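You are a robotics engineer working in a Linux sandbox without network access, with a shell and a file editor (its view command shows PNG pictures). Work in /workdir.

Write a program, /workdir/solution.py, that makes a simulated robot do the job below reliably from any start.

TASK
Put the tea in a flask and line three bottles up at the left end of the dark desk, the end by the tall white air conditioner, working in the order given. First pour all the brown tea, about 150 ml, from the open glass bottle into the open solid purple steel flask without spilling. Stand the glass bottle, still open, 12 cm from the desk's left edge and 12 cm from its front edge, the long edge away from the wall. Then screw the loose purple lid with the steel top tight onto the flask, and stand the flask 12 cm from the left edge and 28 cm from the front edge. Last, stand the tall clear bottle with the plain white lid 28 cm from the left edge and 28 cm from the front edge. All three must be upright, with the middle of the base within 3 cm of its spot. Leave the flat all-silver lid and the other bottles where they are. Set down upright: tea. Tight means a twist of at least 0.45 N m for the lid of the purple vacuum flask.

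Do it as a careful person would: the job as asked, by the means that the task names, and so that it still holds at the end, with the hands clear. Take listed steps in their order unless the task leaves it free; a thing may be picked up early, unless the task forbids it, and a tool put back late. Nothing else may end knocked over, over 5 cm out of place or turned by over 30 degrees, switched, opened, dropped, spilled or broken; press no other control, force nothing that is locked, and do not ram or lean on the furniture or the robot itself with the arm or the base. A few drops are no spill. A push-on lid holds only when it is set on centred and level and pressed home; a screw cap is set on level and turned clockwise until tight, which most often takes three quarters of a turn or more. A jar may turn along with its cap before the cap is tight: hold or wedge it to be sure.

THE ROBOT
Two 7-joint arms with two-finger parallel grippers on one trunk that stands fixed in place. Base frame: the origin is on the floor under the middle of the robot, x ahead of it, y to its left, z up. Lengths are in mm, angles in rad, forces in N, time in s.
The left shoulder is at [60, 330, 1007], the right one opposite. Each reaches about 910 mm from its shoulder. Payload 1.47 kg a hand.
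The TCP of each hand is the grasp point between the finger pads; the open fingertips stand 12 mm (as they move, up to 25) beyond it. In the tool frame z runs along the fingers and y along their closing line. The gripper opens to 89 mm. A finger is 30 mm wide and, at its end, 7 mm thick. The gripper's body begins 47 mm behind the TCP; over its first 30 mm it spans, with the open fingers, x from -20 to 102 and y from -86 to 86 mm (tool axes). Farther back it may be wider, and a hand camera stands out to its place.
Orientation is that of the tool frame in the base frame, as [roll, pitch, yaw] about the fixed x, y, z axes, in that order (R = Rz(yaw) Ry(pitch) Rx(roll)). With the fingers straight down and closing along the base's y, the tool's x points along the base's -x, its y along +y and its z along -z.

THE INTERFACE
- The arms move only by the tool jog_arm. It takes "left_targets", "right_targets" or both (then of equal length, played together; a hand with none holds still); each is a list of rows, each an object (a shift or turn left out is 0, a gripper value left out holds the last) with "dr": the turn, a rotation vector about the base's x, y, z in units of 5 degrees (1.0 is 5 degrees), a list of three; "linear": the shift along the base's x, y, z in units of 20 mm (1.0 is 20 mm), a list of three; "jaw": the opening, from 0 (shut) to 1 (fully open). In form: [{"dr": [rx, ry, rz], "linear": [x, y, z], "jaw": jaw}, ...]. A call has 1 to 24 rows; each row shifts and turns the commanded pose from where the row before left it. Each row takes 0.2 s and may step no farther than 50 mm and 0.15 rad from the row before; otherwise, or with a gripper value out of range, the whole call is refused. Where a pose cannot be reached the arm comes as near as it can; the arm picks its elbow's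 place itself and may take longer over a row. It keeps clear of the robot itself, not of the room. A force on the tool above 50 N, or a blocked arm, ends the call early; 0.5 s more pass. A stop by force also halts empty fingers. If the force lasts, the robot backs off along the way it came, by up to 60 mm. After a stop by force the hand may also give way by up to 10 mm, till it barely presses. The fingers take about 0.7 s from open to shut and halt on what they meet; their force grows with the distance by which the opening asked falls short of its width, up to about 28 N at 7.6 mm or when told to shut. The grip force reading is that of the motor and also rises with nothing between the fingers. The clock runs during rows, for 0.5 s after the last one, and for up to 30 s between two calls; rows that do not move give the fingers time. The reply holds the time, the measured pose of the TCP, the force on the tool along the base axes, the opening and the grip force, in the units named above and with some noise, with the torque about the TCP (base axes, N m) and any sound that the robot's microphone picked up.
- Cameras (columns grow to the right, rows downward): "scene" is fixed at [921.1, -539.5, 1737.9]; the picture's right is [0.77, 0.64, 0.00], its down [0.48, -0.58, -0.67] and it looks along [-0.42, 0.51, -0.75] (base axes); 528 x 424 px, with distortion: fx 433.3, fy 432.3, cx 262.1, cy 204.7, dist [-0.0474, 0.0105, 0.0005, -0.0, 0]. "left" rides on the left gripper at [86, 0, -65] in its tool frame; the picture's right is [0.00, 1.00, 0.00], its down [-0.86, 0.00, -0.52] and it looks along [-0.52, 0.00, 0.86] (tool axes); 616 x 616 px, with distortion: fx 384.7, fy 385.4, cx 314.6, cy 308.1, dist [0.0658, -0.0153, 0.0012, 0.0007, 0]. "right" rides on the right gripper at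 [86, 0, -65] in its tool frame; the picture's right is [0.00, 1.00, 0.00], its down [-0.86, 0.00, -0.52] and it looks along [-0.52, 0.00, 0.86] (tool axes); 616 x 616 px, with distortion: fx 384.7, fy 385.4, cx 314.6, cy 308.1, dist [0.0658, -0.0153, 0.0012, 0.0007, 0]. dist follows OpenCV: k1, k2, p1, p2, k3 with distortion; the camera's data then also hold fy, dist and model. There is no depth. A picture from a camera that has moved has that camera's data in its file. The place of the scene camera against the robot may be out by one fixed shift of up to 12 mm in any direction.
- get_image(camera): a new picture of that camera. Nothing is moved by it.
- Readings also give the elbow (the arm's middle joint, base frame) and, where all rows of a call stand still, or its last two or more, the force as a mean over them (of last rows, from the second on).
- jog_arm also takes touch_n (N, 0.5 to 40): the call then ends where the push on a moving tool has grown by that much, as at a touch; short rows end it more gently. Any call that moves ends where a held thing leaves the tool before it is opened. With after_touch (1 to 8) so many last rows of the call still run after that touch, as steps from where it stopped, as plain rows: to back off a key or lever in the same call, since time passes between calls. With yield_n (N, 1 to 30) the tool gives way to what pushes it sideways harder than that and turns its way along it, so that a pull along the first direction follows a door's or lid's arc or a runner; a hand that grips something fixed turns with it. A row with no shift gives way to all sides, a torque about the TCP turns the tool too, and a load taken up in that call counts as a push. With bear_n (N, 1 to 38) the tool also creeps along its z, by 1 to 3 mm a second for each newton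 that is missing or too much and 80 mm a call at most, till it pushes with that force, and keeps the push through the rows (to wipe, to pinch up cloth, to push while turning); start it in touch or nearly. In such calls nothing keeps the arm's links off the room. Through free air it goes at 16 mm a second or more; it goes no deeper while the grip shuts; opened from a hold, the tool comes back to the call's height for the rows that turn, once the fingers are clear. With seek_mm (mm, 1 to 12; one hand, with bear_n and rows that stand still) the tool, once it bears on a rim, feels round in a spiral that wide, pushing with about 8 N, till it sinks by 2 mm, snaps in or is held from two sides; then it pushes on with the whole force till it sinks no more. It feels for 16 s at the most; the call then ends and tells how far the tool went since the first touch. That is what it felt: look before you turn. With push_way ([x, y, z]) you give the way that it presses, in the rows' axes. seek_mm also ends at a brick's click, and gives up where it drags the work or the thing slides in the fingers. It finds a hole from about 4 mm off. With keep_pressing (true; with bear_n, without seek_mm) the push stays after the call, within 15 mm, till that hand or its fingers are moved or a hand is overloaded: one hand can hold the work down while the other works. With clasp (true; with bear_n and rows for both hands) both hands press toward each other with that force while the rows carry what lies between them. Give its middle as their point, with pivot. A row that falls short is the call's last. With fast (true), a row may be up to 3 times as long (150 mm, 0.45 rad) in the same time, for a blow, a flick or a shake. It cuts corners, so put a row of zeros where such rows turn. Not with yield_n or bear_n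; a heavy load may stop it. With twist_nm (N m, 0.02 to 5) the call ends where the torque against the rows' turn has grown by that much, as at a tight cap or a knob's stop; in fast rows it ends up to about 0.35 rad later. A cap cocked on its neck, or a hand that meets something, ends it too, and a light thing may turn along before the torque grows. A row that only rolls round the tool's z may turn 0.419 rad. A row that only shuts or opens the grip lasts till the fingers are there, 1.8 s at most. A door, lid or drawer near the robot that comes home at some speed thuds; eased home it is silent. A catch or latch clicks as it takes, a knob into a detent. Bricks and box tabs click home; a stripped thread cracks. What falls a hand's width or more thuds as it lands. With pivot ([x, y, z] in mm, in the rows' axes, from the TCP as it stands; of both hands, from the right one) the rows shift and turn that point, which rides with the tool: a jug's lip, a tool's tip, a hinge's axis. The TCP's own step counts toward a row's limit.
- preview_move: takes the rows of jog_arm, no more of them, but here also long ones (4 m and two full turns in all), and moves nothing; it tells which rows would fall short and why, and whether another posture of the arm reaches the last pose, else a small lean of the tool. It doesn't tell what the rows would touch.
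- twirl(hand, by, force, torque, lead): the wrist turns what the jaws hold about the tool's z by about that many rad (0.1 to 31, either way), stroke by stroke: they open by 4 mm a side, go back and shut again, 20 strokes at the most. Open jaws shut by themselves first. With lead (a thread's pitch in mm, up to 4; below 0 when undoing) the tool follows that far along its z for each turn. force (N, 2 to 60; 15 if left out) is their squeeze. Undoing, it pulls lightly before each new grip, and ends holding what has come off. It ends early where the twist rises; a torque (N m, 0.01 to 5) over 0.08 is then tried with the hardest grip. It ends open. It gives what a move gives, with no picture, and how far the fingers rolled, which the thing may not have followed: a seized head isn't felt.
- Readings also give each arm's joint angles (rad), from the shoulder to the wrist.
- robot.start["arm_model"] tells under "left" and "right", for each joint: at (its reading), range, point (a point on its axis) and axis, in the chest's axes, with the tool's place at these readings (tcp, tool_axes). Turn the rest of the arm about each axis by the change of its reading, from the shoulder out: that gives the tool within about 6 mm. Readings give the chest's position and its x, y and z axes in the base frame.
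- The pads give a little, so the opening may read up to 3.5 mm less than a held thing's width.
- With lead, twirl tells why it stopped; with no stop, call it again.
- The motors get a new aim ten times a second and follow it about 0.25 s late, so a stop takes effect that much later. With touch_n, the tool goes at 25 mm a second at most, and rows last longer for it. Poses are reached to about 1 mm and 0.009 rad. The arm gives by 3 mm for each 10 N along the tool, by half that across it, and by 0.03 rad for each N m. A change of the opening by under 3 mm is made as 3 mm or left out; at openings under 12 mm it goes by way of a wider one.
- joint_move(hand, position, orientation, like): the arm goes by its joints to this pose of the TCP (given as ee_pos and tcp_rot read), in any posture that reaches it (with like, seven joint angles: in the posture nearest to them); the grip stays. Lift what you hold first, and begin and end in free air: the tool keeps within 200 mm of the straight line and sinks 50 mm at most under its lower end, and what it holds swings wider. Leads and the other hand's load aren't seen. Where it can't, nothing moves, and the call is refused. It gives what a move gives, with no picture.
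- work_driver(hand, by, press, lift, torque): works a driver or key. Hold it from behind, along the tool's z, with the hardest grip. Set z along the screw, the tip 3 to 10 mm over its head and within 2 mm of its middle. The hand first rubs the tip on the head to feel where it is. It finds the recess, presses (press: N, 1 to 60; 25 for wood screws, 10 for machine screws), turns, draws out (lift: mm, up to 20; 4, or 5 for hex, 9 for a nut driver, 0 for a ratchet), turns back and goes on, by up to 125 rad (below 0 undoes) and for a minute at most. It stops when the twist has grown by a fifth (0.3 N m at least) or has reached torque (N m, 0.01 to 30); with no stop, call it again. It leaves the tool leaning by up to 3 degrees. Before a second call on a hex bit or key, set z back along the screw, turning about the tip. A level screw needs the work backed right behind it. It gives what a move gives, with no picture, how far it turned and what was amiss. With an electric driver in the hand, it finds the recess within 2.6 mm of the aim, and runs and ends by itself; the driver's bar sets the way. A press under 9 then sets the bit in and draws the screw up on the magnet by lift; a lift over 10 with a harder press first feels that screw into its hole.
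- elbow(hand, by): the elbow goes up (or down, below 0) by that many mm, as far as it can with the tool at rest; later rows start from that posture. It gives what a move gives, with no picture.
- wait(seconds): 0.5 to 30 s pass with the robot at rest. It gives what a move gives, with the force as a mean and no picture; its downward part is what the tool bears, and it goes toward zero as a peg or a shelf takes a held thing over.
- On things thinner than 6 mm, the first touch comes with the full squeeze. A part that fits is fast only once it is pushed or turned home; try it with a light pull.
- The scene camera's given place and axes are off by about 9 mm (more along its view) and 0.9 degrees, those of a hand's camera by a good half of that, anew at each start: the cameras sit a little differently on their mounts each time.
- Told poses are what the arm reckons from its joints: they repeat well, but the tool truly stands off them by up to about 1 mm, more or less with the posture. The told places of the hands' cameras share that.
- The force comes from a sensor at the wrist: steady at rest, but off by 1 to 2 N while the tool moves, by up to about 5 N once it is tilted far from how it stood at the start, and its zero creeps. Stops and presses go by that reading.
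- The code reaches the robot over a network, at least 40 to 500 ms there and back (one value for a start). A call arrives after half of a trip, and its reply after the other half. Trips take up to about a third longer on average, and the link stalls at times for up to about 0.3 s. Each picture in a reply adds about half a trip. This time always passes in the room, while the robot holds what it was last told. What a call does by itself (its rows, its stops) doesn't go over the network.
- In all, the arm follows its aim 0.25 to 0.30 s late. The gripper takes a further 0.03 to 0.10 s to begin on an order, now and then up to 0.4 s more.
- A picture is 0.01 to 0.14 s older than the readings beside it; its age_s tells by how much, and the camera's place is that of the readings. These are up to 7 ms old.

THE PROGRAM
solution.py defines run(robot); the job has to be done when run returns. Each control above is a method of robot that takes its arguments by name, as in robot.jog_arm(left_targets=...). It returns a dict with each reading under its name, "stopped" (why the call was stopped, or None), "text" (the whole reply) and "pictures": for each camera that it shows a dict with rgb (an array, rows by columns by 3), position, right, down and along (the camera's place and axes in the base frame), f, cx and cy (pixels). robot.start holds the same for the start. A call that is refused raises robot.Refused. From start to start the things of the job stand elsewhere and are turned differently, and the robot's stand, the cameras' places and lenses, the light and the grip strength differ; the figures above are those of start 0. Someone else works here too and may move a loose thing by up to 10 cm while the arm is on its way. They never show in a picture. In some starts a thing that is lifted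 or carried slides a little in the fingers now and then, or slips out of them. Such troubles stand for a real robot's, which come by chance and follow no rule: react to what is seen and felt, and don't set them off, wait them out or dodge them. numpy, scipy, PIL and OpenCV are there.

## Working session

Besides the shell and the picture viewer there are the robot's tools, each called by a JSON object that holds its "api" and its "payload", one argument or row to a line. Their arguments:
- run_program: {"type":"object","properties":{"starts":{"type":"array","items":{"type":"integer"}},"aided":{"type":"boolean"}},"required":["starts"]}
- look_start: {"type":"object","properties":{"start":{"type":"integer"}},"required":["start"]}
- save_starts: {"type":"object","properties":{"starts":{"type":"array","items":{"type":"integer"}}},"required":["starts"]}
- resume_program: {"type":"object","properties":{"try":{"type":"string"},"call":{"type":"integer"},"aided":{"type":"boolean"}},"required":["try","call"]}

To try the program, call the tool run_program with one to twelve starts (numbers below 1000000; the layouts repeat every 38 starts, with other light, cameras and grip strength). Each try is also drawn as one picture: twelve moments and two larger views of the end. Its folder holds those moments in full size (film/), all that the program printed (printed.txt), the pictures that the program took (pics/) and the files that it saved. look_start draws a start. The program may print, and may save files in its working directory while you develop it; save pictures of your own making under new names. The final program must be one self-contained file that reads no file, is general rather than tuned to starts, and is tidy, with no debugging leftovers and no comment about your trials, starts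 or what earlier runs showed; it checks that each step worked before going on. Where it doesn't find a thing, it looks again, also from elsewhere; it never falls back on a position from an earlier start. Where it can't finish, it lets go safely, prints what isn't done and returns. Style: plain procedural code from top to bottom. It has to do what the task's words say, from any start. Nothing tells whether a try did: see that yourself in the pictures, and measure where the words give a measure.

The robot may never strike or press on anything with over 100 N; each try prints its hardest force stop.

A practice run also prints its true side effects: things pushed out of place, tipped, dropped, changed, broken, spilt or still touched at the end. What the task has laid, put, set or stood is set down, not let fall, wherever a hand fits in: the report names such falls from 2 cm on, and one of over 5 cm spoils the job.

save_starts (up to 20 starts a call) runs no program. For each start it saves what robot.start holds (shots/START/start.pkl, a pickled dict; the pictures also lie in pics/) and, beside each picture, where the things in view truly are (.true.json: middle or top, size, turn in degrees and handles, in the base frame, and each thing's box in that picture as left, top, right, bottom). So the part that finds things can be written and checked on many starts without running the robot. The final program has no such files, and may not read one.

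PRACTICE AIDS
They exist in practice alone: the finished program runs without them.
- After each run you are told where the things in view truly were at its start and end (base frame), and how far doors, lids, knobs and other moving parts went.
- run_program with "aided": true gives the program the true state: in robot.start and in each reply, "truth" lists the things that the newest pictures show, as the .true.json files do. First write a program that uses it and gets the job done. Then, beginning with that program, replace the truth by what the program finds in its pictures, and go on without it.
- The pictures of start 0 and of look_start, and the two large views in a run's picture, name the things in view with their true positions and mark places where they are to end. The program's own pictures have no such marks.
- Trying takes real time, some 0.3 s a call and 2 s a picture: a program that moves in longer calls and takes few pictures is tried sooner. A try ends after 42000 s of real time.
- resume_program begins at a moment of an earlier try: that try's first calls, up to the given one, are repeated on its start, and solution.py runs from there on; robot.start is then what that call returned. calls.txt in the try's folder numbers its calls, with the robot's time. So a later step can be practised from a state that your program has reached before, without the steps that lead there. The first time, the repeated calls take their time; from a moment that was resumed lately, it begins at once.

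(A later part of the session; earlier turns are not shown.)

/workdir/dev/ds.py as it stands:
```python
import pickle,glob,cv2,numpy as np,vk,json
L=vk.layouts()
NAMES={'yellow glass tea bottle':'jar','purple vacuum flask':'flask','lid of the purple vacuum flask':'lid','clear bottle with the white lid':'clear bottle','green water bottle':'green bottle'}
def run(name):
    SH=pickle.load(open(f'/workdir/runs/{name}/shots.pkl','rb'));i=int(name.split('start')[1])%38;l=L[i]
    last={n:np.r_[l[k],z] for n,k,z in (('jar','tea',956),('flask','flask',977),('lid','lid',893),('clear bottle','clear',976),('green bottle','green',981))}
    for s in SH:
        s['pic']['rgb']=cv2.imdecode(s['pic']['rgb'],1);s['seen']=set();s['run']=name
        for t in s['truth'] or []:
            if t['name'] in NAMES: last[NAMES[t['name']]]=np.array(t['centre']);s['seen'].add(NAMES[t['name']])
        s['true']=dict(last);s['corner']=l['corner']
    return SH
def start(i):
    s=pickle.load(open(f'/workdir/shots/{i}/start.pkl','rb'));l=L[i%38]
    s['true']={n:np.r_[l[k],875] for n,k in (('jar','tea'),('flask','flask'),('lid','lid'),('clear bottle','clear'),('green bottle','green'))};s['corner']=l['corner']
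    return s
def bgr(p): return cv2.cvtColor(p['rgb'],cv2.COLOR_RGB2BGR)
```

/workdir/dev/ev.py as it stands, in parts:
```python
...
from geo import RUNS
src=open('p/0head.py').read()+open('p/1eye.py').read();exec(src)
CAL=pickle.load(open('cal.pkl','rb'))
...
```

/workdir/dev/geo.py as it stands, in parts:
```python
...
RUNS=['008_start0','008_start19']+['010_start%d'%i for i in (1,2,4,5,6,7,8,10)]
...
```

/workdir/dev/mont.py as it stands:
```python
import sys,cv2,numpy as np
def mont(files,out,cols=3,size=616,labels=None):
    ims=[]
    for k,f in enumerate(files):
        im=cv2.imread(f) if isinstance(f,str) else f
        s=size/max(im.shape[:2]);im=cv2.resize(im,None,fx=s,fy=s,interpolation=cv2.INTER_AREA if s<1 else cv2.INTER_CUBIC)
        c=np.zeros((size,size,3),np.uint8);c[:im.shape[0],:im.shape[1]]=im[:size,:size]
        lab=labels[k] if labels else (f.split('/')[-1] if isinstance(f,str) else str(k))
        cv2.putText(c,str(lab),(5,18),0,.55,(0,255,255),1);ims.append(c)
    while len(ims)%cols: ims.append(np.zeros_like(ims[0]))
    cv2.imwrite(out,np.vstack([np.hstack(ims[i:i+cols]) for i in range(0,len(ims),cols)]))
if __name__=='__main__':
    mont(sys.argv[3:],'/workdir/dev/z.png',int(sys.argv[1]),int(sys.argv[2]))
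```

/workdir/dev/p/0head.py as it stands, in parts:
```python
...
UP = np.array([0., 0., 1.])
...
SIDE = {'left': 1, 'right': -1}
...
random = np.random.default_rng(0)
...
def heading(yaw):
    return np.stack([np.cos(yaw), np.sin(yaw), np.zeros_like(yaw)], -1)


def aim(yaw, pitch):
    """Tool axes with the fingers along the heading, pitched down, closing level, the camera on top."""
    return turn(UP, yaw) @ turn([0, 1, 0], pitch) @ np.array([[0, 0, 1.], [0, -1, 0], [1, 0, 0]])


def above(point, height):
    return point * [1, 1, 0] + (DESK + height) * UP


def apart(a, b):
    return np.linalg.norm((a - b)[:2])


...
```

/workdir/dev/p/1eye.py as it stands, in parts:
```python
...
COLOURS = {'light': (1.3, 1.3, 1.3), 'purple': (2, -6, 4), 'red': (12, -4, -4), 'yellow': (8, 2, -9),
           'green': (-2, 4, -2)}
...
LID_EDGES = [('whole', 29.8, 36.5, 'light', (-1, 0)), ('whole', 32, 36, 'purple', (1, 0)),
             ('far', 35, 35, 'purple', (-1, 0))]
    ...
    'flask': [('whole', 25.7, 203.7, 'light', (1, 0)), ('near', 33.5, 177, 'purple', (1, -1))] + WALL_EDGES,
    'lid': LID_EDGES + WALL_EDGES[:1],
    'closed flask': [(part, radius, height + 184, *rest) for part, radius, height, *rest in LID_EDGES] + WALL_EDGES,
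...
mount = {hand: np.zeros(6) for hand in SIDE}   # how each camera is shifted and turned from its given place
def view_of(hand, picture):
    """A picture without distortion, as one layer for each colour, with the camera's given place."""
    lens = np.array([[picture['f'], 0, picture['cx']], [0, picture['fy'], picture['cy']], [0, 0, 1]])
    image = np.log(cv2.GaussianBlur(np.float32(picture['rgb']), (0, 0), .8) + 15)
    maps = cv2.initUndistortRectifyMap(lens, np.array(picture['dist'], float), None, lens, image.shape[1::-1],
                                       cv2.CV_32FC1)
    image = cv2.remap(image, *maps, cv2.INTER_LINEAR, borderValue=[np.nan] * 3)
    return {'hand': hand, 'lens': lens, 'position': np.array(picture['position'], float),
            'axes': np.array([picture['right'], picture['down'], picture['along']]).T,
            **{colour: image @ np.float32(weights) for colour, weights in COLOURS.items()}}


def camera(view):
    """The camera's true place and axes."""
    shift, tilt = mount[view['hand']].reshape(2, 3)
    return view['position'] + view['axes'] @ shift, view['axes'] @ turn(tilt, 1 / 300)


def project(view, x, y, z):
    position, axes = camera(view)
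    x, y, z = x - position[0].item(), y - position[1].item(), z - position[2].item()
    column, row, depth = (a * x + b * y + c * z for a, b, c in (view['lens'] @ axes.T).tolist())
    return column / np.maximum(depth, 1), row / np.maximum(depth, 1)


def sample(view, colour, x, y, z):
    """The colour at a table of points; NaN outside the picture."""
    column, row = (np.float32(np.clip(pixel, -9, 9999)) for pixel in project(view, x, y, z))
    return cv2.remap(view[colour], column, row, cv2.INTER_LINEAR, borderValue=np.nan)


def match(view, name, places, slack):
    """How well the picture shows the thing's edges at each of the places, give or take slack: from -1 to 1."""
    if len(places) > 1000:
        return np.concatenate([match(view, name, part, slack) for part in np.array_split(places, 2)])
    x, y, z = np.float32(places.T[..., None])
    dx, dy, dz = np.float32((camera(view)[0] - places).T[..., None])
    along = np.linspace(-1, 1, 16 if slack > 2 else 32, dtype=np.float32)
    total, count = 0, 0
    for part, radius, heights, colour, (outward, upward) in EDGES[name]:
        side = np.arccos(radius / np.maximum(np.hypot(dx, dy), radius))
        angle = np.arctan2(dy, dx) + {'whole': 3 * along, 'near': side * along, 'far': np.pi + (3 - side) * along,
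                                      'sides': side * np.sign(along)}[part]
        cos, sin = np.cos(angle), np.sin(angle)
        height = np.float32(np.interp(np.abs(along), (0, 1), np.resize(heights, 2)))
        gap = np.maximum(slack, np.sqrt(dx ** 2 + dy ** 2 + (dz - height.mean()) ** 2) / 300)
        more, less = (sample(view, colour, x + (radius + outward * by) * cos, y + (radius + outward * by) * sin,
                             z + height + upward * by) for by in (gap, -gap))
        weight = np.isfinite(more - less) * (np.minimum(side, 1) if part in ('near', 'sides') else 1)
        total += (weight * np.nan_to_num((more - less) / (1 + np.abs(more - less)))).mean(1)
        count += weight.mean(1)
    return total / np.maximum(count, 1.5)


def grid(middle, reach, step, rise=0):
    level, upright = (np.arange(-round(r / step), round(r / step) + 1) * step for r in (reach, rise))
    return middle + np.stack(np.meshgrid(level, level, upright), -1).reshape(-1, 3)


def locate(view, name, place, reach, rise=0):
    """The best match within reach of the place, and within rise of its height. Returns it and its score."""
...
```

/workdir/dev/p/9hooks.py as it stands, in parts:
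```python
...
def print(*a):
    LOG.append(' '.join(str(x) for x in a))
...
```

```bash
cd /workdir/dev; cat > ev3.py <<'E'
from ev import *
import mont
ims=[];labs=[]
for name in ('010_start2','010_start7','010_start10'):
    SH=ds.run(name);i=int(name.split('start')[1]);S=ds.start(i)
    for h in SIDE: mount[h]=np.zeros(6)
    for h,p in [(h,S['pictures'][h]) for h in SIDE]+[(s['cam'],s['pic']) for s in SH if 'survey' in s['tag'][0]]:
        v=view_of(h,p);X=S['true']['jar'];t=time.time()
        G=grid(np.array([600,-150,875.]),400,2);sc=match(v,'jar',G,1.4);far=np.linalg.norm(G-X,axis=1)>15;q=G[far][sc[far].argmax()]
        print(name,h,'true %.2f false %.2f'%(sc[~far].max(),sc[far].max()),q,'%.1f'%(time.time()-t))
        im=cv2.undistort(ds.bgr(p),v['lens'],np.array(p['dist'],float))
        for P,c in ((X,(0,255,0)),(q,(0,0,255))):
            for u in np.array(project(v,*(P+31*heading(np.arange(0,6.3,.4))+161*UP).T)).T: cv2.circle(im,tuple(int(k) for k in np.clip(u,-9,999)),2,c,-1)
        ims.append(im);labs.append('%.2f %.2f'%(sc[~far].max(),sc[far].max()))
mont.mont(ims,'z.png',7,285,labs)
E
OMP_NUM_THREADS=1 python3 ev3.py
```

```text
010_start2 left true 0.00 false 0.20 [328. 242. 875.] 0.5
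010_start2 right true 0.21 false 0.28 [578. -94. 875.] 0.5
010_start2 left true 0.21 false 0.28 [562. -92. 875.] 0.5
010_start2 left true 0.24 false 0.26 [562. -96. 875.] 0.5
010_start2 left true 0.00 false 0.14 [276. 168. 875.] 0.5
010_start2 right true 0.42 false 0.25 [558. -90. 875.] 0.6
010_start2 right true 0.40 false 0.22 [566. -96. 875.] 0.9
010_start7 left true 0.14 false 0.21 [ 474. -162.  875.] 0.9
010_start7 right true 0.20 false 0.25 [ 560. -124.  875.] 0.9
010_start7 left true 0.42 false 0.34 [ 664. -456.  875.] 0.9
010_start7 left true 0.33 false 0.18 [ 558. -136.  875.] 0.9
010_start7 left true 0.00 false 0.14 [280. 170. 875.] 0.8
010_start7 right true 0.32 false 0.20 [ 552. -126.  875.] 0.8
010_start7 right true 0.35 false 0.40 [ 654. -460.  875.] 0.9
010_start10 left true 0.00 false 0.21 [ 566. -154.  875.] 0.8
010_start10 right true 0.15 false 0.24 [ 550. -126.  875.] 0.8
010_start10 left true 0.32 false 0.35 [ 648. -450.  875.] 0.6
010_start10 left true 0.33 false 0.32 [ 648. -450.  875.] 0.7
010_start10 left true 0.00 false 0.15 [272. 170. 875.] 0.5
010_start10 right true 0.32 false 0.23 [ 542. -128.  875.] 0.6
010_start10 right true 0.35 false 0.36 [ 656. -464.  875.] 0.6
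```

View /workdir/dev/z.png

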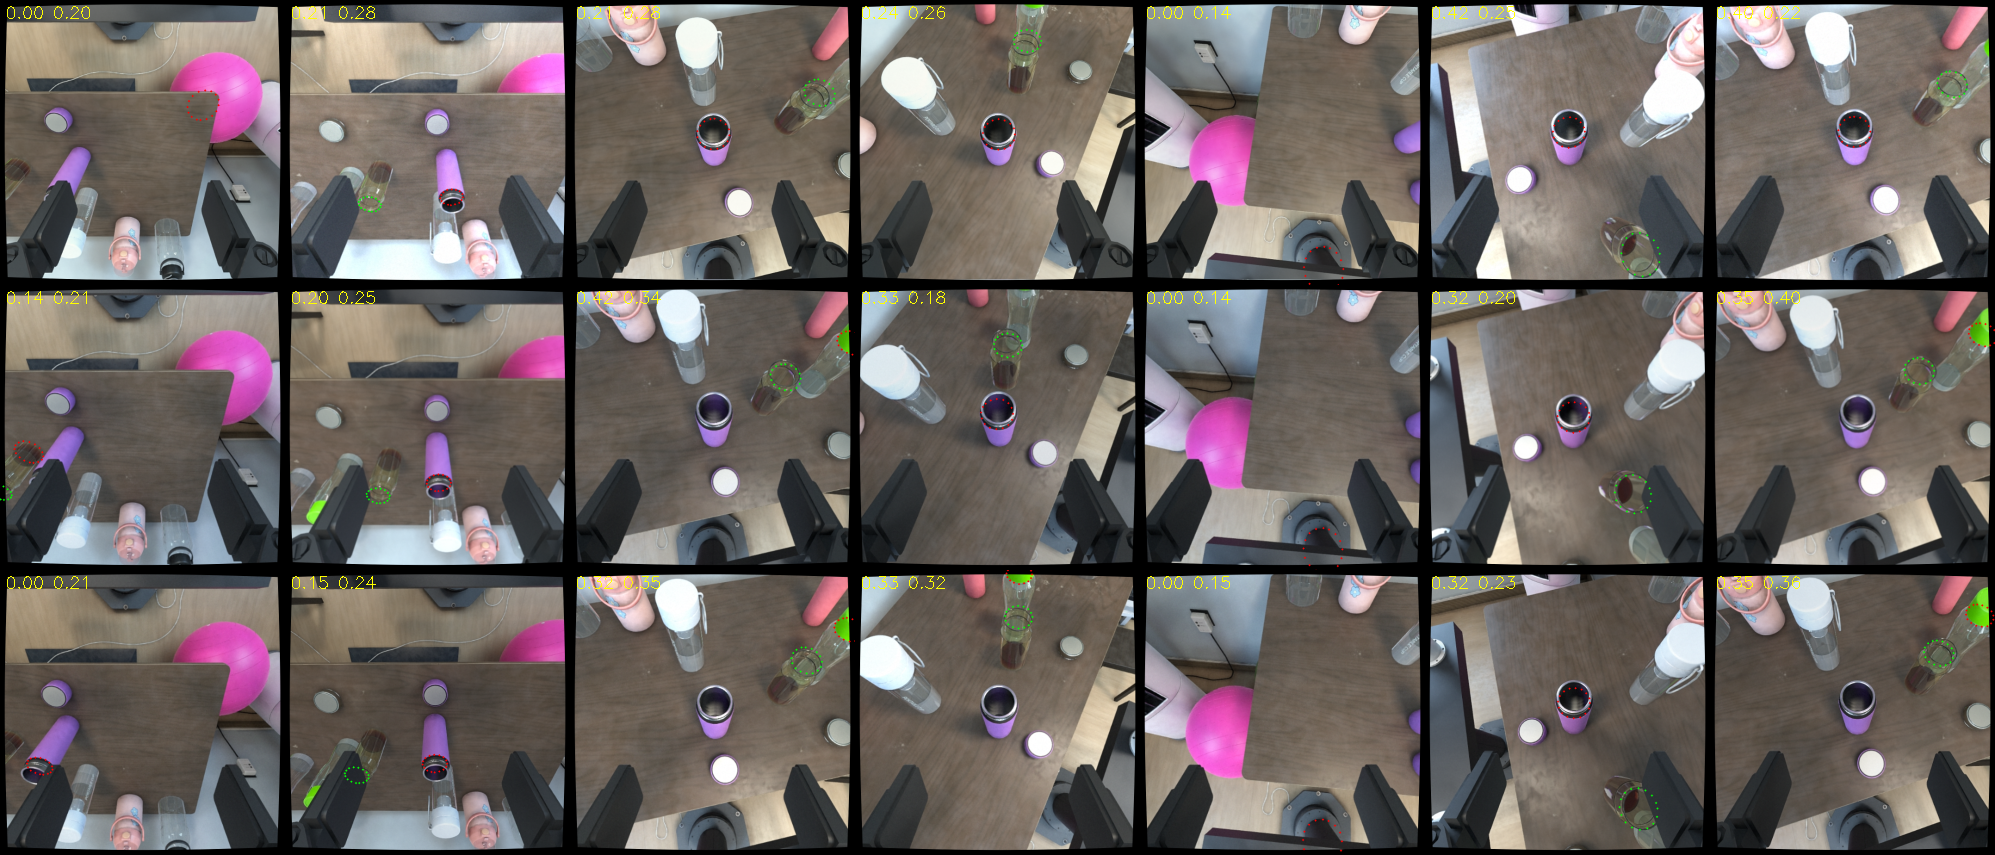

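```bash
cd /workdir/dev; python3 - <<'E'
s=open('p/1eye.py').read()
old=s[s.index("    return {'hand': hand, 'lens'"):s.index("def camera(view)")]
new='''    view = {colour: image @ np.float32(weights) for colour, weights in COLOURS.items()}
    vivid = cv2.dilate(np.uint8((view['purple'] > 2.5) | (view['green'] > 2.5)), np.ones((3, 3))) > 0
    view['red'][vivid] = view['yellow'][vivid] = np.nan   # the glass is never vividly purple or green
    return dict(view, hand=hand, lens=lens, position=np.array(picture['position'], float),
                axes=np.array([picture['right'], picture['down'], picture['along']]).T)


'''
s=s.replace(old,new)
s=s.replace("    'lid': LID_EDGES","    'mouth': [('whole', 25.7, 203.7, 'light', (1, 0))],\n    'disc': LID_EDGES[:1],\n    'lid': LID_EDGES")
s=s.replace("return total / np.maximum(count, 1.5)","return total / np.maximum(count, 1.5)")
open('p/1eye.py','w').write(s)
E
cat > ev4.py <<'E'
from ev import *
import collections
def project(view,*a,_p=project): return _p(view,*a)
rng=np.random.default_rng(0)
R=collections.defaultdict(list)
for name in RUNS:
    for h in SIDE: mount[h]=CAL[name][h]
    k=0;prev=None
    for i,s in enumerate(ds.run(name)):
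        who,n=s['tag'][0],s['tag'][-1];T=s['true']
        k=(k+1)%7 if (who,n)==prev else 0;prev=(who,n)
        if 'approach' in who: key=(n,k)
        elif 'find' in who: key=(n,'find')
        elif 'pour' in who and s['cam']=='left': key=(n,'pour')
        else: continue
        if key[1] in (5,6): continue
        v=view_of(s['cam'],s['pic']);X=np.r_[T['flask' if n=='closed flask' else n][:2],875.]
        p,sc=locate(v,n,X+[2.5,-1.3,0],10)
        f=[locate(v,n,X+rng.uniform(28,100)*heading(np.array(rng.uniform(0,6.3))),10)[1] for _ in range(12)]
        G=grid(X+[1,.5,0],120,2);S=match(v,n,G,1.4);far=np.linalg.norm(G-X,axis=1)>12;q,fs=locate(v,n,G[far][S[far].argmax()],0)
        R[key].append((apart(p,X),sc,max(f),np.median(f),fs if apart(q,X)>10 else 0,S[~far].max()-S[far].max()))
for key in sorted(R,key=str):
    A=np.array(R[key]);print(key,len(A),'err med %.1f max %.1f | score min %.2f med %.2f | moved max %.2f med %.2f | wide false max %.2f margin %.2f'%(np.median(A[:,0]),A[:,0].max(),A[:,1].min(),np.median(A[:,1]),A[:,2].max(),np.median(A[:,3]),A[:,4].max(),A[:,5].min()))
E
cat > ev5.py <<'E'
from ev import *
for name in RUNS:
    for h in SIDE: mount[h]=CAL[name][h]
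    SH=ds.run(name);out=[];ref=None
    for i,s in enumerate(SH):
        h=s['cam'];n=s['tag'][-1];r=s['r'];p=np.array(r[h+'_ee_pos']);Rm=Rotation.from_euler('xyz',r[h+'_tcp_rot']).as_matrix();T=s['true']
        if s['held'].get(h)=='jar':
            v=view_of(h,s['pic']);R0=aim(np.array(0.),np.array(.4));p0=np.array([0,0,95.]);M=R0@Rm.T
            v['position']=p0+M@(v['position']-p);v['axes']=M@v['axes']
            q,sc=locate(v,'jar',np.array([8,0,-8.]),4,14);tr=p0+M@(T['jar']-p)-81*UP
            P=grid(q+[0,0,30],8,4).T[...,None];tea=np.nanmedian(sample(v,'red',*P)-sample(v,'light',*P))
            out.append('%s %.2f tr%.0f tea%.1f'%((q-tr).round(0),sc,tr[2],tea))
        if s['held'].get(h)=='lid' and n=='flask' and 'flask' in s['seen'] and apart(p,T['flask'])<70:
            v=view_of(h,s['pic']);o=[]
            for a,b in (('lid','flask'),('disc','mouth')):
                l,s1=locate(v,a,p-28*UP,6,10);f,s2=locate(v,b,above(T['flask'],0)+[2,1,0],8);f3,s3=locate(v,b,f,2,4)
                tl=T['lid']-18*UP;tf=T['flask']-102*UP
                o.append('%s lid %s %.2f | rel %s %.2f rel3 %s'%(a,l-tl,s1,((f-l)-(tf-tl))[:2],s2,(f3-l)-(tf-tl)))
            print(name,'seat',*o,sep='\n     ')
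    print(name,*out,sep=' ; ')
E
export OMP_NUM_THREADS=1; python3 ev5.py > t1.txt 2>&1 & python3 ev4.py; wait; cat t1.txt
```

```text
('clear bottle', 'find') 8 err med 0.5 max 2.2 | score min 0.50 med 0.58 | moved max 0.20 med 0.04 | wide false max 0.23 margin 0.28
('clear bottle', 0) 8 err med 0.5 max 1.7 | score min 0.51 med 0.56 | moved max 0.21 med 0.06 | wide false max 0.23 margin 0.30
('clear bottle', 1) 8 err med 1.0 max 1.8 | score min 0.31 med 0.51 | moved max 0.14 med 0.05 | wide false max 0.20 margin 0.17
('clear bottle', 2) 8 err med 1.1 max 1.4 | score min 0.40 med 0.51 | moved max 0.16 med 0.06 | wide false max 0.34 margin 0.23
('clear bottle', 3) 8 err med 1.2 max 1.8 | score min 0.28 med 0.35 | moved max 0.22 med 0.07 | wide false max 0.22 margin 0.05
('clear bottle', 4) 8 err med 1.4 max 2.5 | score min 0.29 med 0.39 | moved max 0.21 med 0.09 | wide false max 0.13 margin 0.15
('closed flask', 'find') 10 err med 0.5 max 1.1 | score min 0.54 med 0.57 | moved max 0.08 med 0.02 | wide false max 0.08 margin 0.46
('closed flask', 0) 10 err med 0.5 max 1.1 | score min 0.54 med 0.58 | moved max 0.10 med 0.03 | wide false max 0.09 margin 0.45
('closed flask', 1) 10 err med 0.7 max 0.9 | score min 0.54 med 0.58 | moved max 0.08 med 0.02 | wide false max 0.08 margin 0.46
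('closed flask', 2) 10 err med 0.6 max 0.9 | score min 0.56 med 0.60 | moved max 0.08 med 0.03 | wide false max 0.09 margin 0.44
('closed flask', 3) 10 err med 0.6 max 1.1 | score min 0.57 med 0.61 | moved max 0.08 med 0.03 | wide false max 0.10 margin 0.42
('closed flask', 4) 10 err med 0.5 max 1.4 | score min 0.56 med 0.59 | moved max 0.06 med 0.02 | wide false max 0.10 margin 0.41
('flask', 'pour') 60 err med 0.6 max 1.3 | score min 0.52 med 0.56 | moved max 0.31 med 0.05 | wide false max 0.24 margin 0.31
('flask', 0) 8 err med 0.7 max 1.3 | score min 0.52 med 0.55 | moved max 0.11 med 0.04 | wide false max 0.12 margin 0.43
('flask', 1) 8 err med 0.6 max 1.2 | score min 0.54 med 0.56 | moved max 0.12 med 0.04 | wide false max 0.13 margin 0.46
('flask', 2) 8 err med 0.7 max 1.0 | score min 0.51 med 0.55 | moved max 0.13 med 0.04 | wide false max 0.12 margin 0.45
('flask', 3) 8 err med 1.5 max 2.9 | score min 0.33 med 0.37 | moved max 0.15 med 0.04 | wide false max 0.00 margin 0.19
('flask', 4) 8 err med 0.7 max 1.5 | score min 0.34 med 0.48 | moved max 0.28 med 0.05 | wide false max 0.26 margin 0.08
('jar', 'find') 10 err med 0.7 max 2.3 | score min 0.42 med 0.45 | moved max 0.10 med 0.05 | wide false max 0.15 margin 0.19
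('jar', 0) 11 err med 0.5 max 2.6 | score min 0.44 med 0.50 | moved max 0.14 med 0.05 | wide false max 0.21 margin 0.25
('jar', 1) 11 err med 0.6 max 2.3 | score min 0.45 med 0.50 | moved max 0.11 med 0.05 | wide false max 0.22 margin 0.30
('jar', 2) 11 err med 1.0 max 3.0 | score min 0.36 med 0.48 | moved max 0.08 med 0.05 | wide false max 0.19 margin 0.29
('jar', 3) 11 err med 1.0 max 5.0 | score min 0.31 med 0.46 | moved max 0.11 med 0.06 | wide false max 0.19 margin 0.11
('jar', 4) 11 err med 1.5 max 5.7 | score min 0.25 med 0.39 | moved max 0.12 med 0.06 | wide false max 0.13 margin 0.16
('lid', 0) 9 err med 0.9 max 1.7 | score min 0.52 med 0.54 | moved max 0.06 med 0.03 | wide false max 0.20 margin 0.30
('lid', 1) 9 err med 0.6 max 1.5 | score min 0.56 med 0.58 | moved max 0.07 med 0.03 | wide false max 0.20 margin 0.39
('lid', 2) 9 err med 0.5 max 1.3 | score min 0.58 med 0.59 | moved max 0.07 med 0.03 | wide false max 0.18 margin 0.43
('lid', 3) 9 err med 0.6 max 1.0 | score min 0.54 med 0.56 | moved max 0.07 med 0.02 | wide false max 0.27 margin 0.35
('lid', 4) 9 err med 0.4 max 0.6 | score min 0.49 med 0.52 | moved max 0.06 med 0.02 | wide false max 0.36 margin 0.29
008_start0
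     seat
     lid lid [ 1.4 -0.2  0.1] 0.38 | rel [-1.  -0.1] 0.59 rel3 [-1.2  0.1 -1.2]
     disc lid [ 0.7  0.2 -0.1] 0.41 | rel [-0.2 -0.5] 0.53 rel3 [-0.4 -0.5 -0.6]
008_start0 ; [ 1. -0. -0.] 0.42 tr-0 tea0.9 ; [  2.  -1. -23.] 0.30 tr0 tea0.9 ; [  2.  -1. -23.] 0.26 tr-0 tea-0.1 ; [  3.  -1. -23.] 0.33 tr0 tea-0.2 ; [ 0. -2. -1.] 0.22 tr1 tea-0.5 ; [ 1. -2. -2.] 0.22 tr1 tea0.3 ; [ 1. -0. -1.] 0.33 tr0 tea1.3
008_start19
     seat
     lid lid [ 0.3 -0.2  0.1] 0.40 | rel [-0.7  0.7] 0.51 rel3 [-0.7  0.7 -1.4]
     disc lid [ 0.1 -0.   0.1] 0.42 | rel [-0.5  0.5] 0.51 rel3 [-0.5  0.5 -1.4]
008_start19 ; [ 2.  1. -0.] 0.29 tr-0 tea5.0 ; [ 1. -1. -1.] 0.30 tr1 tea0.9 ; [  7.  -1. -26.] 0.23 tr1 tea-0.2 ; [-2.  2.  2.] 0.19 tr1 tea-0.3 ; [-1.  2.  1.] 0.20 tr1 tea-0.1 ; [  4.  -1. -24.] 0.28 tr1 tea-0.1 ; [ 1.  0. -1.] 0.28 tr1 tea1.3
010_start1
     seat
     lid lid [ 0.5 -0.7  1.2] 0.36 | rel [-0.1 -0.3] 0.53 rel3 [-0.1 -0.3 -1.1]
     disc lid [ 0.1 -0.4  1.1] 0.42 | rel [ 0.3 -0.6] 0.53 rel3 [ 0.3 -0.6 -1. ]
010_start1 ; [ 2.  0. -1.] 0.39 tr-0 tea4.3 ; [ 2. -1. -2.] 0.26 tr-1 tea0.5 ; [ 5. -1. -4.] 0.23 tr0 tea-0.2 ; [ 1.  0. -2.] 0.27 tr-0 tea-0.2 ; [ 1.  1. -2.] 0.23 tr-0 tea-0.1 ; [ 1.  1. -2.] 0.23 tr-0 tea-0.1 ; [ 2.  0. -0.] 0.35 tr-1 tea0.7
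010_start2 ; [ 6.  1. -1.] 0.35 tr0 tea0.8 ; [-1.  4. -1.] 0.17 tr-1 tea0.6 ; [ 5.  2. -1.] 0.17 tr0 tea-0.3 ; [ 10.   1. -25.] 0.29 tr-1 tea-1.1 ; [-0.  4. -6.] 0.16 tr-0 tea-0.5 ; [-1.  1.  2.] 0.11 tr0 tea0.0 ; [ 7.  0. -1.] 0.25 tr-1 tea-0.4
010_start4
     seat
     lid lid [ 0.6 -1.4  1.2] 0.43 | rel [-0.4 -0.1] 0.52 rel3 [-0.4 -0.1 -1.3]
     disc lid [ 0.1 -0.8  0.9] 0.34 | rel [ 0.1 -0.7] 0.52 rel3 [ 0.1 -0.7 -1. ]
010_start4 ; [-2.  0. -1.] 0.38 tr-0 tea5.0 ; [-3. -1. -0.] 0.21 tr1 tea1.5 ; [ 0.  1. -3.] 0.21 tr0 tea-0.6 ; [-3.  3. -1.] 0.21 tr0 tea-0.6 ; [-4.  1. -2.] 0.25 tr1 tea-0.9 ; [-3.  2. -1.] 0.26 tr0 tea-0.1 ; [-2.  1. -1.] 0.34 tr0 tea1.0
010_start5
     seat
     lid lid [ 0.9 -1.5  0.3] 0.37 | rel [-0.7  1.8] 0.51 rel3 [-0.7  1.8 -0.8]
     disc lid [ 0.3 -1.1  0.1] 0.36 | rel [-0.1  1.4] 0.51 rel3 [-0.1  1.4 -0.6]
010_start5 ; [ 2.  2. -1.] 0.41 tr0 tea5.3 ; [  5.   0. -25.] 0.32 tr2 tea2.1 ; [ 0.  1. -2.] 0.24 tr2 tea-1.2 ; [ 1. -0. -3.] 0.24 tr2 tea-0.4 ; [ 1. -0. -3.] 0.23 tr2 tea-0.7 ; [ 1.  2. -2.] 0.24 tr3 tea0.2 ; [ 0.  3. -0.] 0.26 tr1 tea1.2
010_start6
     seat
     lid lid [0.6 0.3 0.4] 0.40 | rel [-1.1  0. ] 0.51 rel3 [-1.3  0.2 -1.9]
     disc lid [0.6 0.3 0.4] 0.42 | rel [-1.1  0. ] 0.51 rel3 [-1.3  0.2 -1.9]
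010_start6 ; [-0. -2. -1.] 0.31 tr-0 tea6.0 ; [  2.  -2. -24.] 0.33 tr-0 tea2.4 ; [-4.  2.  2.] 0.20 tr0 tea0.1 ; [-2. -0.  0.] 0.19 tr-0 tea0.2 ; [-1. -2. -2.] 0.25 tr0 tea-0.1 ; [-2. -4. -0.] 0.26 tr-0 tea0.7 ; [ 0. -2. -2.] 0.24 tr1 tea1.8
010_start7
     seat
     lid lid [ 0.9 -0.4  0.6] 0.39 | rel [-1.1  0.5] 0.52 rel3 [-1.1  0.5 -1.3]
     disc lid [0.7 0.1 0.3] 0.39 | rel [-0.9  0. ] 0.52 rel3 [-0.9  0.  -1. ]
010_start7 ; [ 2. -0.  0.] 0.44 tr-1 tea4.9 ; [ 2. -1. -1.] 0.37 tr-1 tea0.0 ; [ 3. -2. -1.] 0.30 tr-7 tea-0.3 ; [ -7.  -0. -14.] 0.23 tr-4 tea0.3 ; [ 1. -1. -1.] 0.30 tr-4 tea-0.4 ; [ -7.  -1. -14.] 0.21 tr-4 tea0.4 ; [ 4. -1. -0.] 0.39 tr-9 tea0.9
010_start8 ; [1. 0. 0.] 0.30 tr-0 tea4.8 ; [-1.  1. -1.] 0.23 tr-1 tea0.6 ; [ 1. -0. -1.] 0.23 tr-0 tea5.0 ; [-2.  2.  0.] 0.22 tr-1 tea0.1 ; [-2.  0. -3.] 0.15 tr-0 tea0.2 ; [ 1. -1. -2.] 0.21 tr-0 tea0.2 ; [0. 1. 1.] 0.27 tr-0 tea1.0
010_start10
     seat
     lid lid [ 0.9 -0.3  1.6] 0.38 | rel [-0.4 -0.2] 0.53 rel3 [-0.4 -0.4 -2. ]
     disc lid [0.6 0.4 1.2] 0.37 | rel [-0.1 -0.9] 0.53 rel3 [-0.1 -1.1 -1.6]
010_start10 ; [ 1. -0. -1.] 0.39 tr-1 tea5.2 ; [ 0. -1. -2.] 0.33 tr-0 tea1.4 ; [  4.  -1. -25.] 0.32 tr0 tea-0.3 ; [ 0. -1. -2.] 0.28 tr-1 tea-0.6 ; [ 1.  0. -2.] 0.22 tr-1 tea-0.7 ; [-0. -0. -2.] 0.23 tr-0 tea0.0 ; [ 0. -1. -1.] 0.37 tr-1 tea1.2
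```

```bash
cd /workdir/dev; cp -r p p_aided; grep -h twirl ../runs/010_start*/log.txt | cut -c1-20,130-420 | head -30; cat fake.py; cat all.sh
```

```text
"""Kinematic stand-in for the robot, to try the planner on all layouts."""
import sys,pickle,numpy as np,io,contextlib,importlib,time
from scipy.spatial.transform import Rotation
import vk,sol
L=vk.layouts()
INV={v:k for k,v in sol.NAMES.items()}
class Fake:
    class Refused(Exception): pass
    def __init__(s,i,moved=None):
        s.start=dict(pickle.load(open(f'/workdir/shots/{i}/start.pkl','rb')));l=L[i]
        s.things={n:np.r_[l[k],875.] for n,k in (('jar','tea'),('flask','flask'),('lid','lid'),('clear bottle','clear'),('green bottle','green'))}
        s.q={h:np.array(s.start[h+'_joint angles']) for h in ('left','right')};s.w={'left':89,'right':89};s.t=0;s.grab={};s.worst=[];s.moved=moved
        s.start['truth']=s.truth()
    def truth(s): return [dict(name=INV[n],centre=p.round(1).tolist(),tilt=0,yaw=0) for n,p in s.things.items()]
    def fk(s,h):
        t,T,_,_=sol.forward(h,s.q[h][None]);return t[0],T[0]
    def reply(s,stopped=None):
        s.t+=1.3;r=dict(time=s.t,stopped=stopped,text='')
        for h in s.q:
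            t,T=s.fk(h)
            if h in s.grab: s.things[s.grab[h][0]]=t+T@s.grab[h][1]
            r.update({h+'_ee_pos':t.tolist(),h+'_tcp_rot':Rotation.from_matrix(T).as_euler('xyz').tolist(),h+'_joint angles':s.q[h].tolist(),h+'_gripper_width':s.w[h],h+'_force':[0,0,-4*(h in s.grab)],h+'_torque':[0,0,0]})
        r['truth']=s.truth();return r
    def note(s,h):
        ig=[n for n in sol.at if sol.apart(sol.at[n],s.fk(h)[0])<85 and s.fk(h)[0][2]<875+330 and not (n=='flask' and sol.held.get(h)=='jar')]
        if len(sol.held)==2: ig.append('arm')
        m=sol.room(h,s.q[h][None],sol.obstacles(h,ig))[0];q=s.q[h];why=''
        if m<20:
            lim=100*np.minimum(q-vk.LO,vk.HI-q)
            why='stretch' if abs(100*(q[3]-.5)-m)<1e-6 else 'J%d'%(lim.argmin()+1) if abs(lim.min()-m)<1e-6 else 'desk' if abs(sol.room(h,q[None],np.array([[0,0,0,0,0,0.]]))[0]-m)<1e-6 else min([(sol.room(h,q[None],o[None])[0],str(o[:2].round())) for o in sol.obstacles(h,ig)])[1]
        if not(sol.held.get(h)=='jar' and m>9 and 'pour' in [sys._getframe(k).f_code.co_name for k in (6,5,4)]): s.worst.append((m.round(),h,sol.held.get(h,'')+':'+sys._getframe(5).f_code.co_name+':'+why))
    def jog_arm(s,touch_n=None,bear_n=None,seek_mm=None,**kw):
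        (k,rows),=kw.items();h=k.split('_')[0];p,R=s.fk(h)
        for row in rows:
            p=p+20*np.array(row.get('linear',[0,0,0]));R=Rotation.from_rotvec(np.radians(5)*np.array(row.get('dr',[0,0,0]))).as_matrix()@R
            for _ in range(3): s.q[h]=sol.follow(h,s.q[h][None],p,R)[0][0]
            s.note(h)
            if 'jaw' in row:
                if row['jaw']==0:
                    n=min((n for n in s.things if not(n=='lid' and s.things[n][2]>1000)),key=lambda n:np.linalg.norm((s.things[n]-p)[:2]));s.grab[h]=(n,(s.things[n]-p)@R);s.w[h]=77 if n in('jar','clear bottle') else 68
                else: s.grab.pop(h,None);s.w[h]=89
            if touch_n==4 and h in s.grab and (p+R@s.grab[h][1])[2]<875+(192 if s.grab[h][0]=='lid' else 0): return s.reply('touch')
        return s.reply()
    def joint_move(s,hand,position,orientation,like):
        s.q[hand]=np.array(like);s.note(hand);return s.reply()
    def wait(s,seconds): return s.reply()
    def twirl(s,**k): return {**s.reply(),'fingers rolled':3}
    def get_image(s,camera): return dict(truth=s.truth(),pictures={camera:dict(rgb=np.zeros((2,2,3),np.uint8))})
if __name__=='__main__':
  for i in map(int,sys.argv[1:]):
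    importlib.reload(sol);f=Fake(i);out=io.StringIO();t=time.time();res='ok'
    with contextlib.redirect_stdout(out):
        try: sol._run(sol.Spy(f))
        except Exception as e: res=repr(e)
    out.write('\n'.join(sol.LOG));open(f'/tmp/fake{i}.txt','w').write(out.getvalue())
    w={}
    for m,h,who in f.worst: w[h[0]+':'+who]=min(w.get(h[0]+':'+who,99),m)
    print(i,L[i]['corner'],res,'%.0fs'%(time.time()-t),'fails',out.getvalue().count(' None '),{k:int(v) for k,v in w.items() if v<20},flush=True)
export OMP_NUM_THREADS=1; cd /workdir/dev; python3 fake.py $(seq 0 2 37) > /tmp/a.txt 2>&1 & python3 fake.py $(seq 1 2 37) > /tmp/b.txt 2>&1; wait; sort -n /tmp/a.txt /tmp/b.txt | cut -c1-230
```

```bash
cd /workdir; grep -h " T \[" runs/010_start*/log.txt runs/008*/log.txt | sed 's/.* w /w /' | cut -c1-330 | head -24; grep -h -A12 "close_flask>lower" runs/010_start7/log.txt | cut -c1-260 | head -30
```

```text
w 84.8 T [0.02, -0.05, -0.01] [0.07, -0.04, -0.25] 6.004 fingers rolled: 6.004 strokes: 4
w 84.8 T [-0.03, -0.05, -0.01] [0.13, -0.04, -0.33] 6.004 fingers rolled: 6.004 strokes: 3
w 84.5 T [0.0, -0.06, -0.01] [0.1, -0.05, -0.28] 0.349 fingers rolled: 0.349 strokes: 2 stopped: the twist at the wrist rose to the torque asked for
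w 84.7 T [-0.04, -0.02, 0.01] [-0.1, 0.18, -0.19] 6.004 fingers rolled: 6.004 strokes: 4
w 84.7 T [0.03, -0.01, 0.01] [-0.12, 0.16, -0.24] 6.004 fingers rolled: 6.004 strokes: 4
w 84.5 T [0.0, 0.03, 0.01] [-0.08, 0.19, -0.24] 0.175 fingers rolled: 0.175 strokes: 2 stopped: the twist at the wrist rose to the torque asked for
w 85.2 T [0.02, 0.05, 0.0] [0.15, 0.3, 0.66] 6.004 fingers rolled: 6.004 strokes: 4
w 85.2 T [-0.05, 0.03, 0.0] [0.15, 0.34, 0.69] 6.004 fingers rolled: 6.004 strokes: 3
w 85.2 T [0.03, 0.06, 0.0] [0.12, 0.17, 0.72] 0.349 fingers rolled: 0.349 strokes: 2 stopped: the twist at the wrist rose to the torque asked for
w 84.0 T [0.06, 0.02, 0.0] [0.0, 0.0, 0.08] 6.004 fingers rolled: 6.004 strokes: 4
w 84.0 T [0.02, 0.11, -0.02] [0.07, 0.03, 0.12] 6.004 fingers rolled: 6.004 strokes: 3
w 84.0 T [0.04, 0.06, -0.01] [0.0, 0.03, 0.14] 0.349 fingers rolled: 0.349 strokes: 2 stopped: the twist at the wrist rose to the torque asked for
w 84.5 T [-0.01, 0.05, 0.0] [0.48, -0.03, 0.07] 6.004 fingers rolled: 6.004 strokes: 3
w 84.5 T [0.0, 0.07, 0.0] [0.53, -0.07, -0.03] 6.004 fingers rolled: 6.004 strokes: 3
w 84.5 T [0.02, 0.01, 0.0] [0.44, 0.03, 0.06] 0.175 fingers rolled: 0.175 strokes: 2 stopped: the twist at the wrist rose to the torque asked for
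w 85.2 T [0.05, -0.07, -0.01] [-0.44, 0.04, -0.16] 6.004 fingers rolled: 6.004 strokes: 4
w 85.2 T [0.02, -0.04, -0.01] [-0.45, 0.01, -0.16] 6.004 fingers rolled: 6.004 strokes: 4
w 85.2 T [0.05, -0.05, 0.0] [-0.51, 0.06, -0.14] 0.332 fingers rolled: 0.332 strokes: 2 stopped: the twist at the wrist rose to the torque asked for
128 close_flask>lower>move l t250 [473.2, -41.0, 1092.0] q [0.6, 0.3, 0.2, 1.3, -0.1, 1.5, -0.2] F [-1.0, 0.1, 0.0] w 68.8 stopped in row 19 (left hand): TOUCH
      ~ lid [ 473.  -41. 1085.] tilt 0 yaw -95.0  in l [-0.1  0.2  7. ] 
129 close_flask l t268 [472.5, -45.6, 1092.1] q [0.6, 0.3, 0.2, 1.3, -0.1, 1.5, -0.2] F [2.3, 3.1, 6.5] w 68.8 the left tool went since the first touch: [-0.4, -4.2, 0.3]
      ~ flask [473. -44. 978.] tilt 1 yaw 40.0  in l [ -2.1   0.5 114.1] in r [26.5 -0.4  1.5] 
      ~ lid [ 473.  -45. 1085.] tilt 1 yaw -95.0  in l [-0.3 -0.6  7.1] 
131 close_flask l t298 [472.7, -43.1, 1089.2] q [0.6, 0.3, 0.2, 1.3, -0.1, 1.5, 0.1] F [-0.4, -0.4, 0.0] w 85.2 T [0.05, -0.07, -0.01] [-0.44, 0.04, -0.16] 6.004 fingers rolled: 6.004 strokes: 4
      ~ flask [473. -42. 977.] tilt 0 yaw 39.0  in l [ -0.7  -0.3 112.2] in r [25.9  0.3  1.6] 
      ~ lid [ 472.  -42. 1081.] tilt 0 yaw -78.0  in l [-1.3 -0.3  8.2] in r [128.5  -0.5 -15.7] 
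132 close_flask l t328 [472.3, -42.0, 1086.8] q [0.6, 0.3, 0.2, 1.4, -0.1, 1.5, 0.3] F [-0.2, -0.2, 0.1] w 85.2 T [0.02, -0.04, -0.01] [-0.45, 0.01, -0.16] 6.004 fingers rolled: 6.004 strokes: 4
      ~ lid [ 472.  -42. 1077.] tilt 0 yaw -62.0  in l [-0.4  0.1  9.8] in r [124.7  -0.5 -14.8] 
133 close_flask l t342 [473.2, -42.0, 1086.6] q [0.5, 0.3, 0.3, 1.3, -0.1, 1.5, -0.2] F [-0.4, -0.5, 0.1] w 85.2 T [0.05, -0.05, 0.0] [-0.51, 0.06, -0.14] 0.332 fingers rolled: 0.332 strokes: 2 stopped: the twist at the wrist rose to the torque asked for
135 close_flask>let_go>set_jaw l t344 [473.2, -42.0, 1086.6] q [0.5, 0.3, 0.3, 1.3, -0.1, 1.5, -0.2] F [-0.2, -0.1, 0.0] w 88.8
136 close_flask>let_go>move l t348 [473.0, -41.9, 1156.0] q [0.5, 0.4, 0.3, 1.0, -0.1, 1.8, -0.2] F [0.1, -0.3, -0.3] w 88.8grep: runs/008*/log.txt: No such file or directory
```

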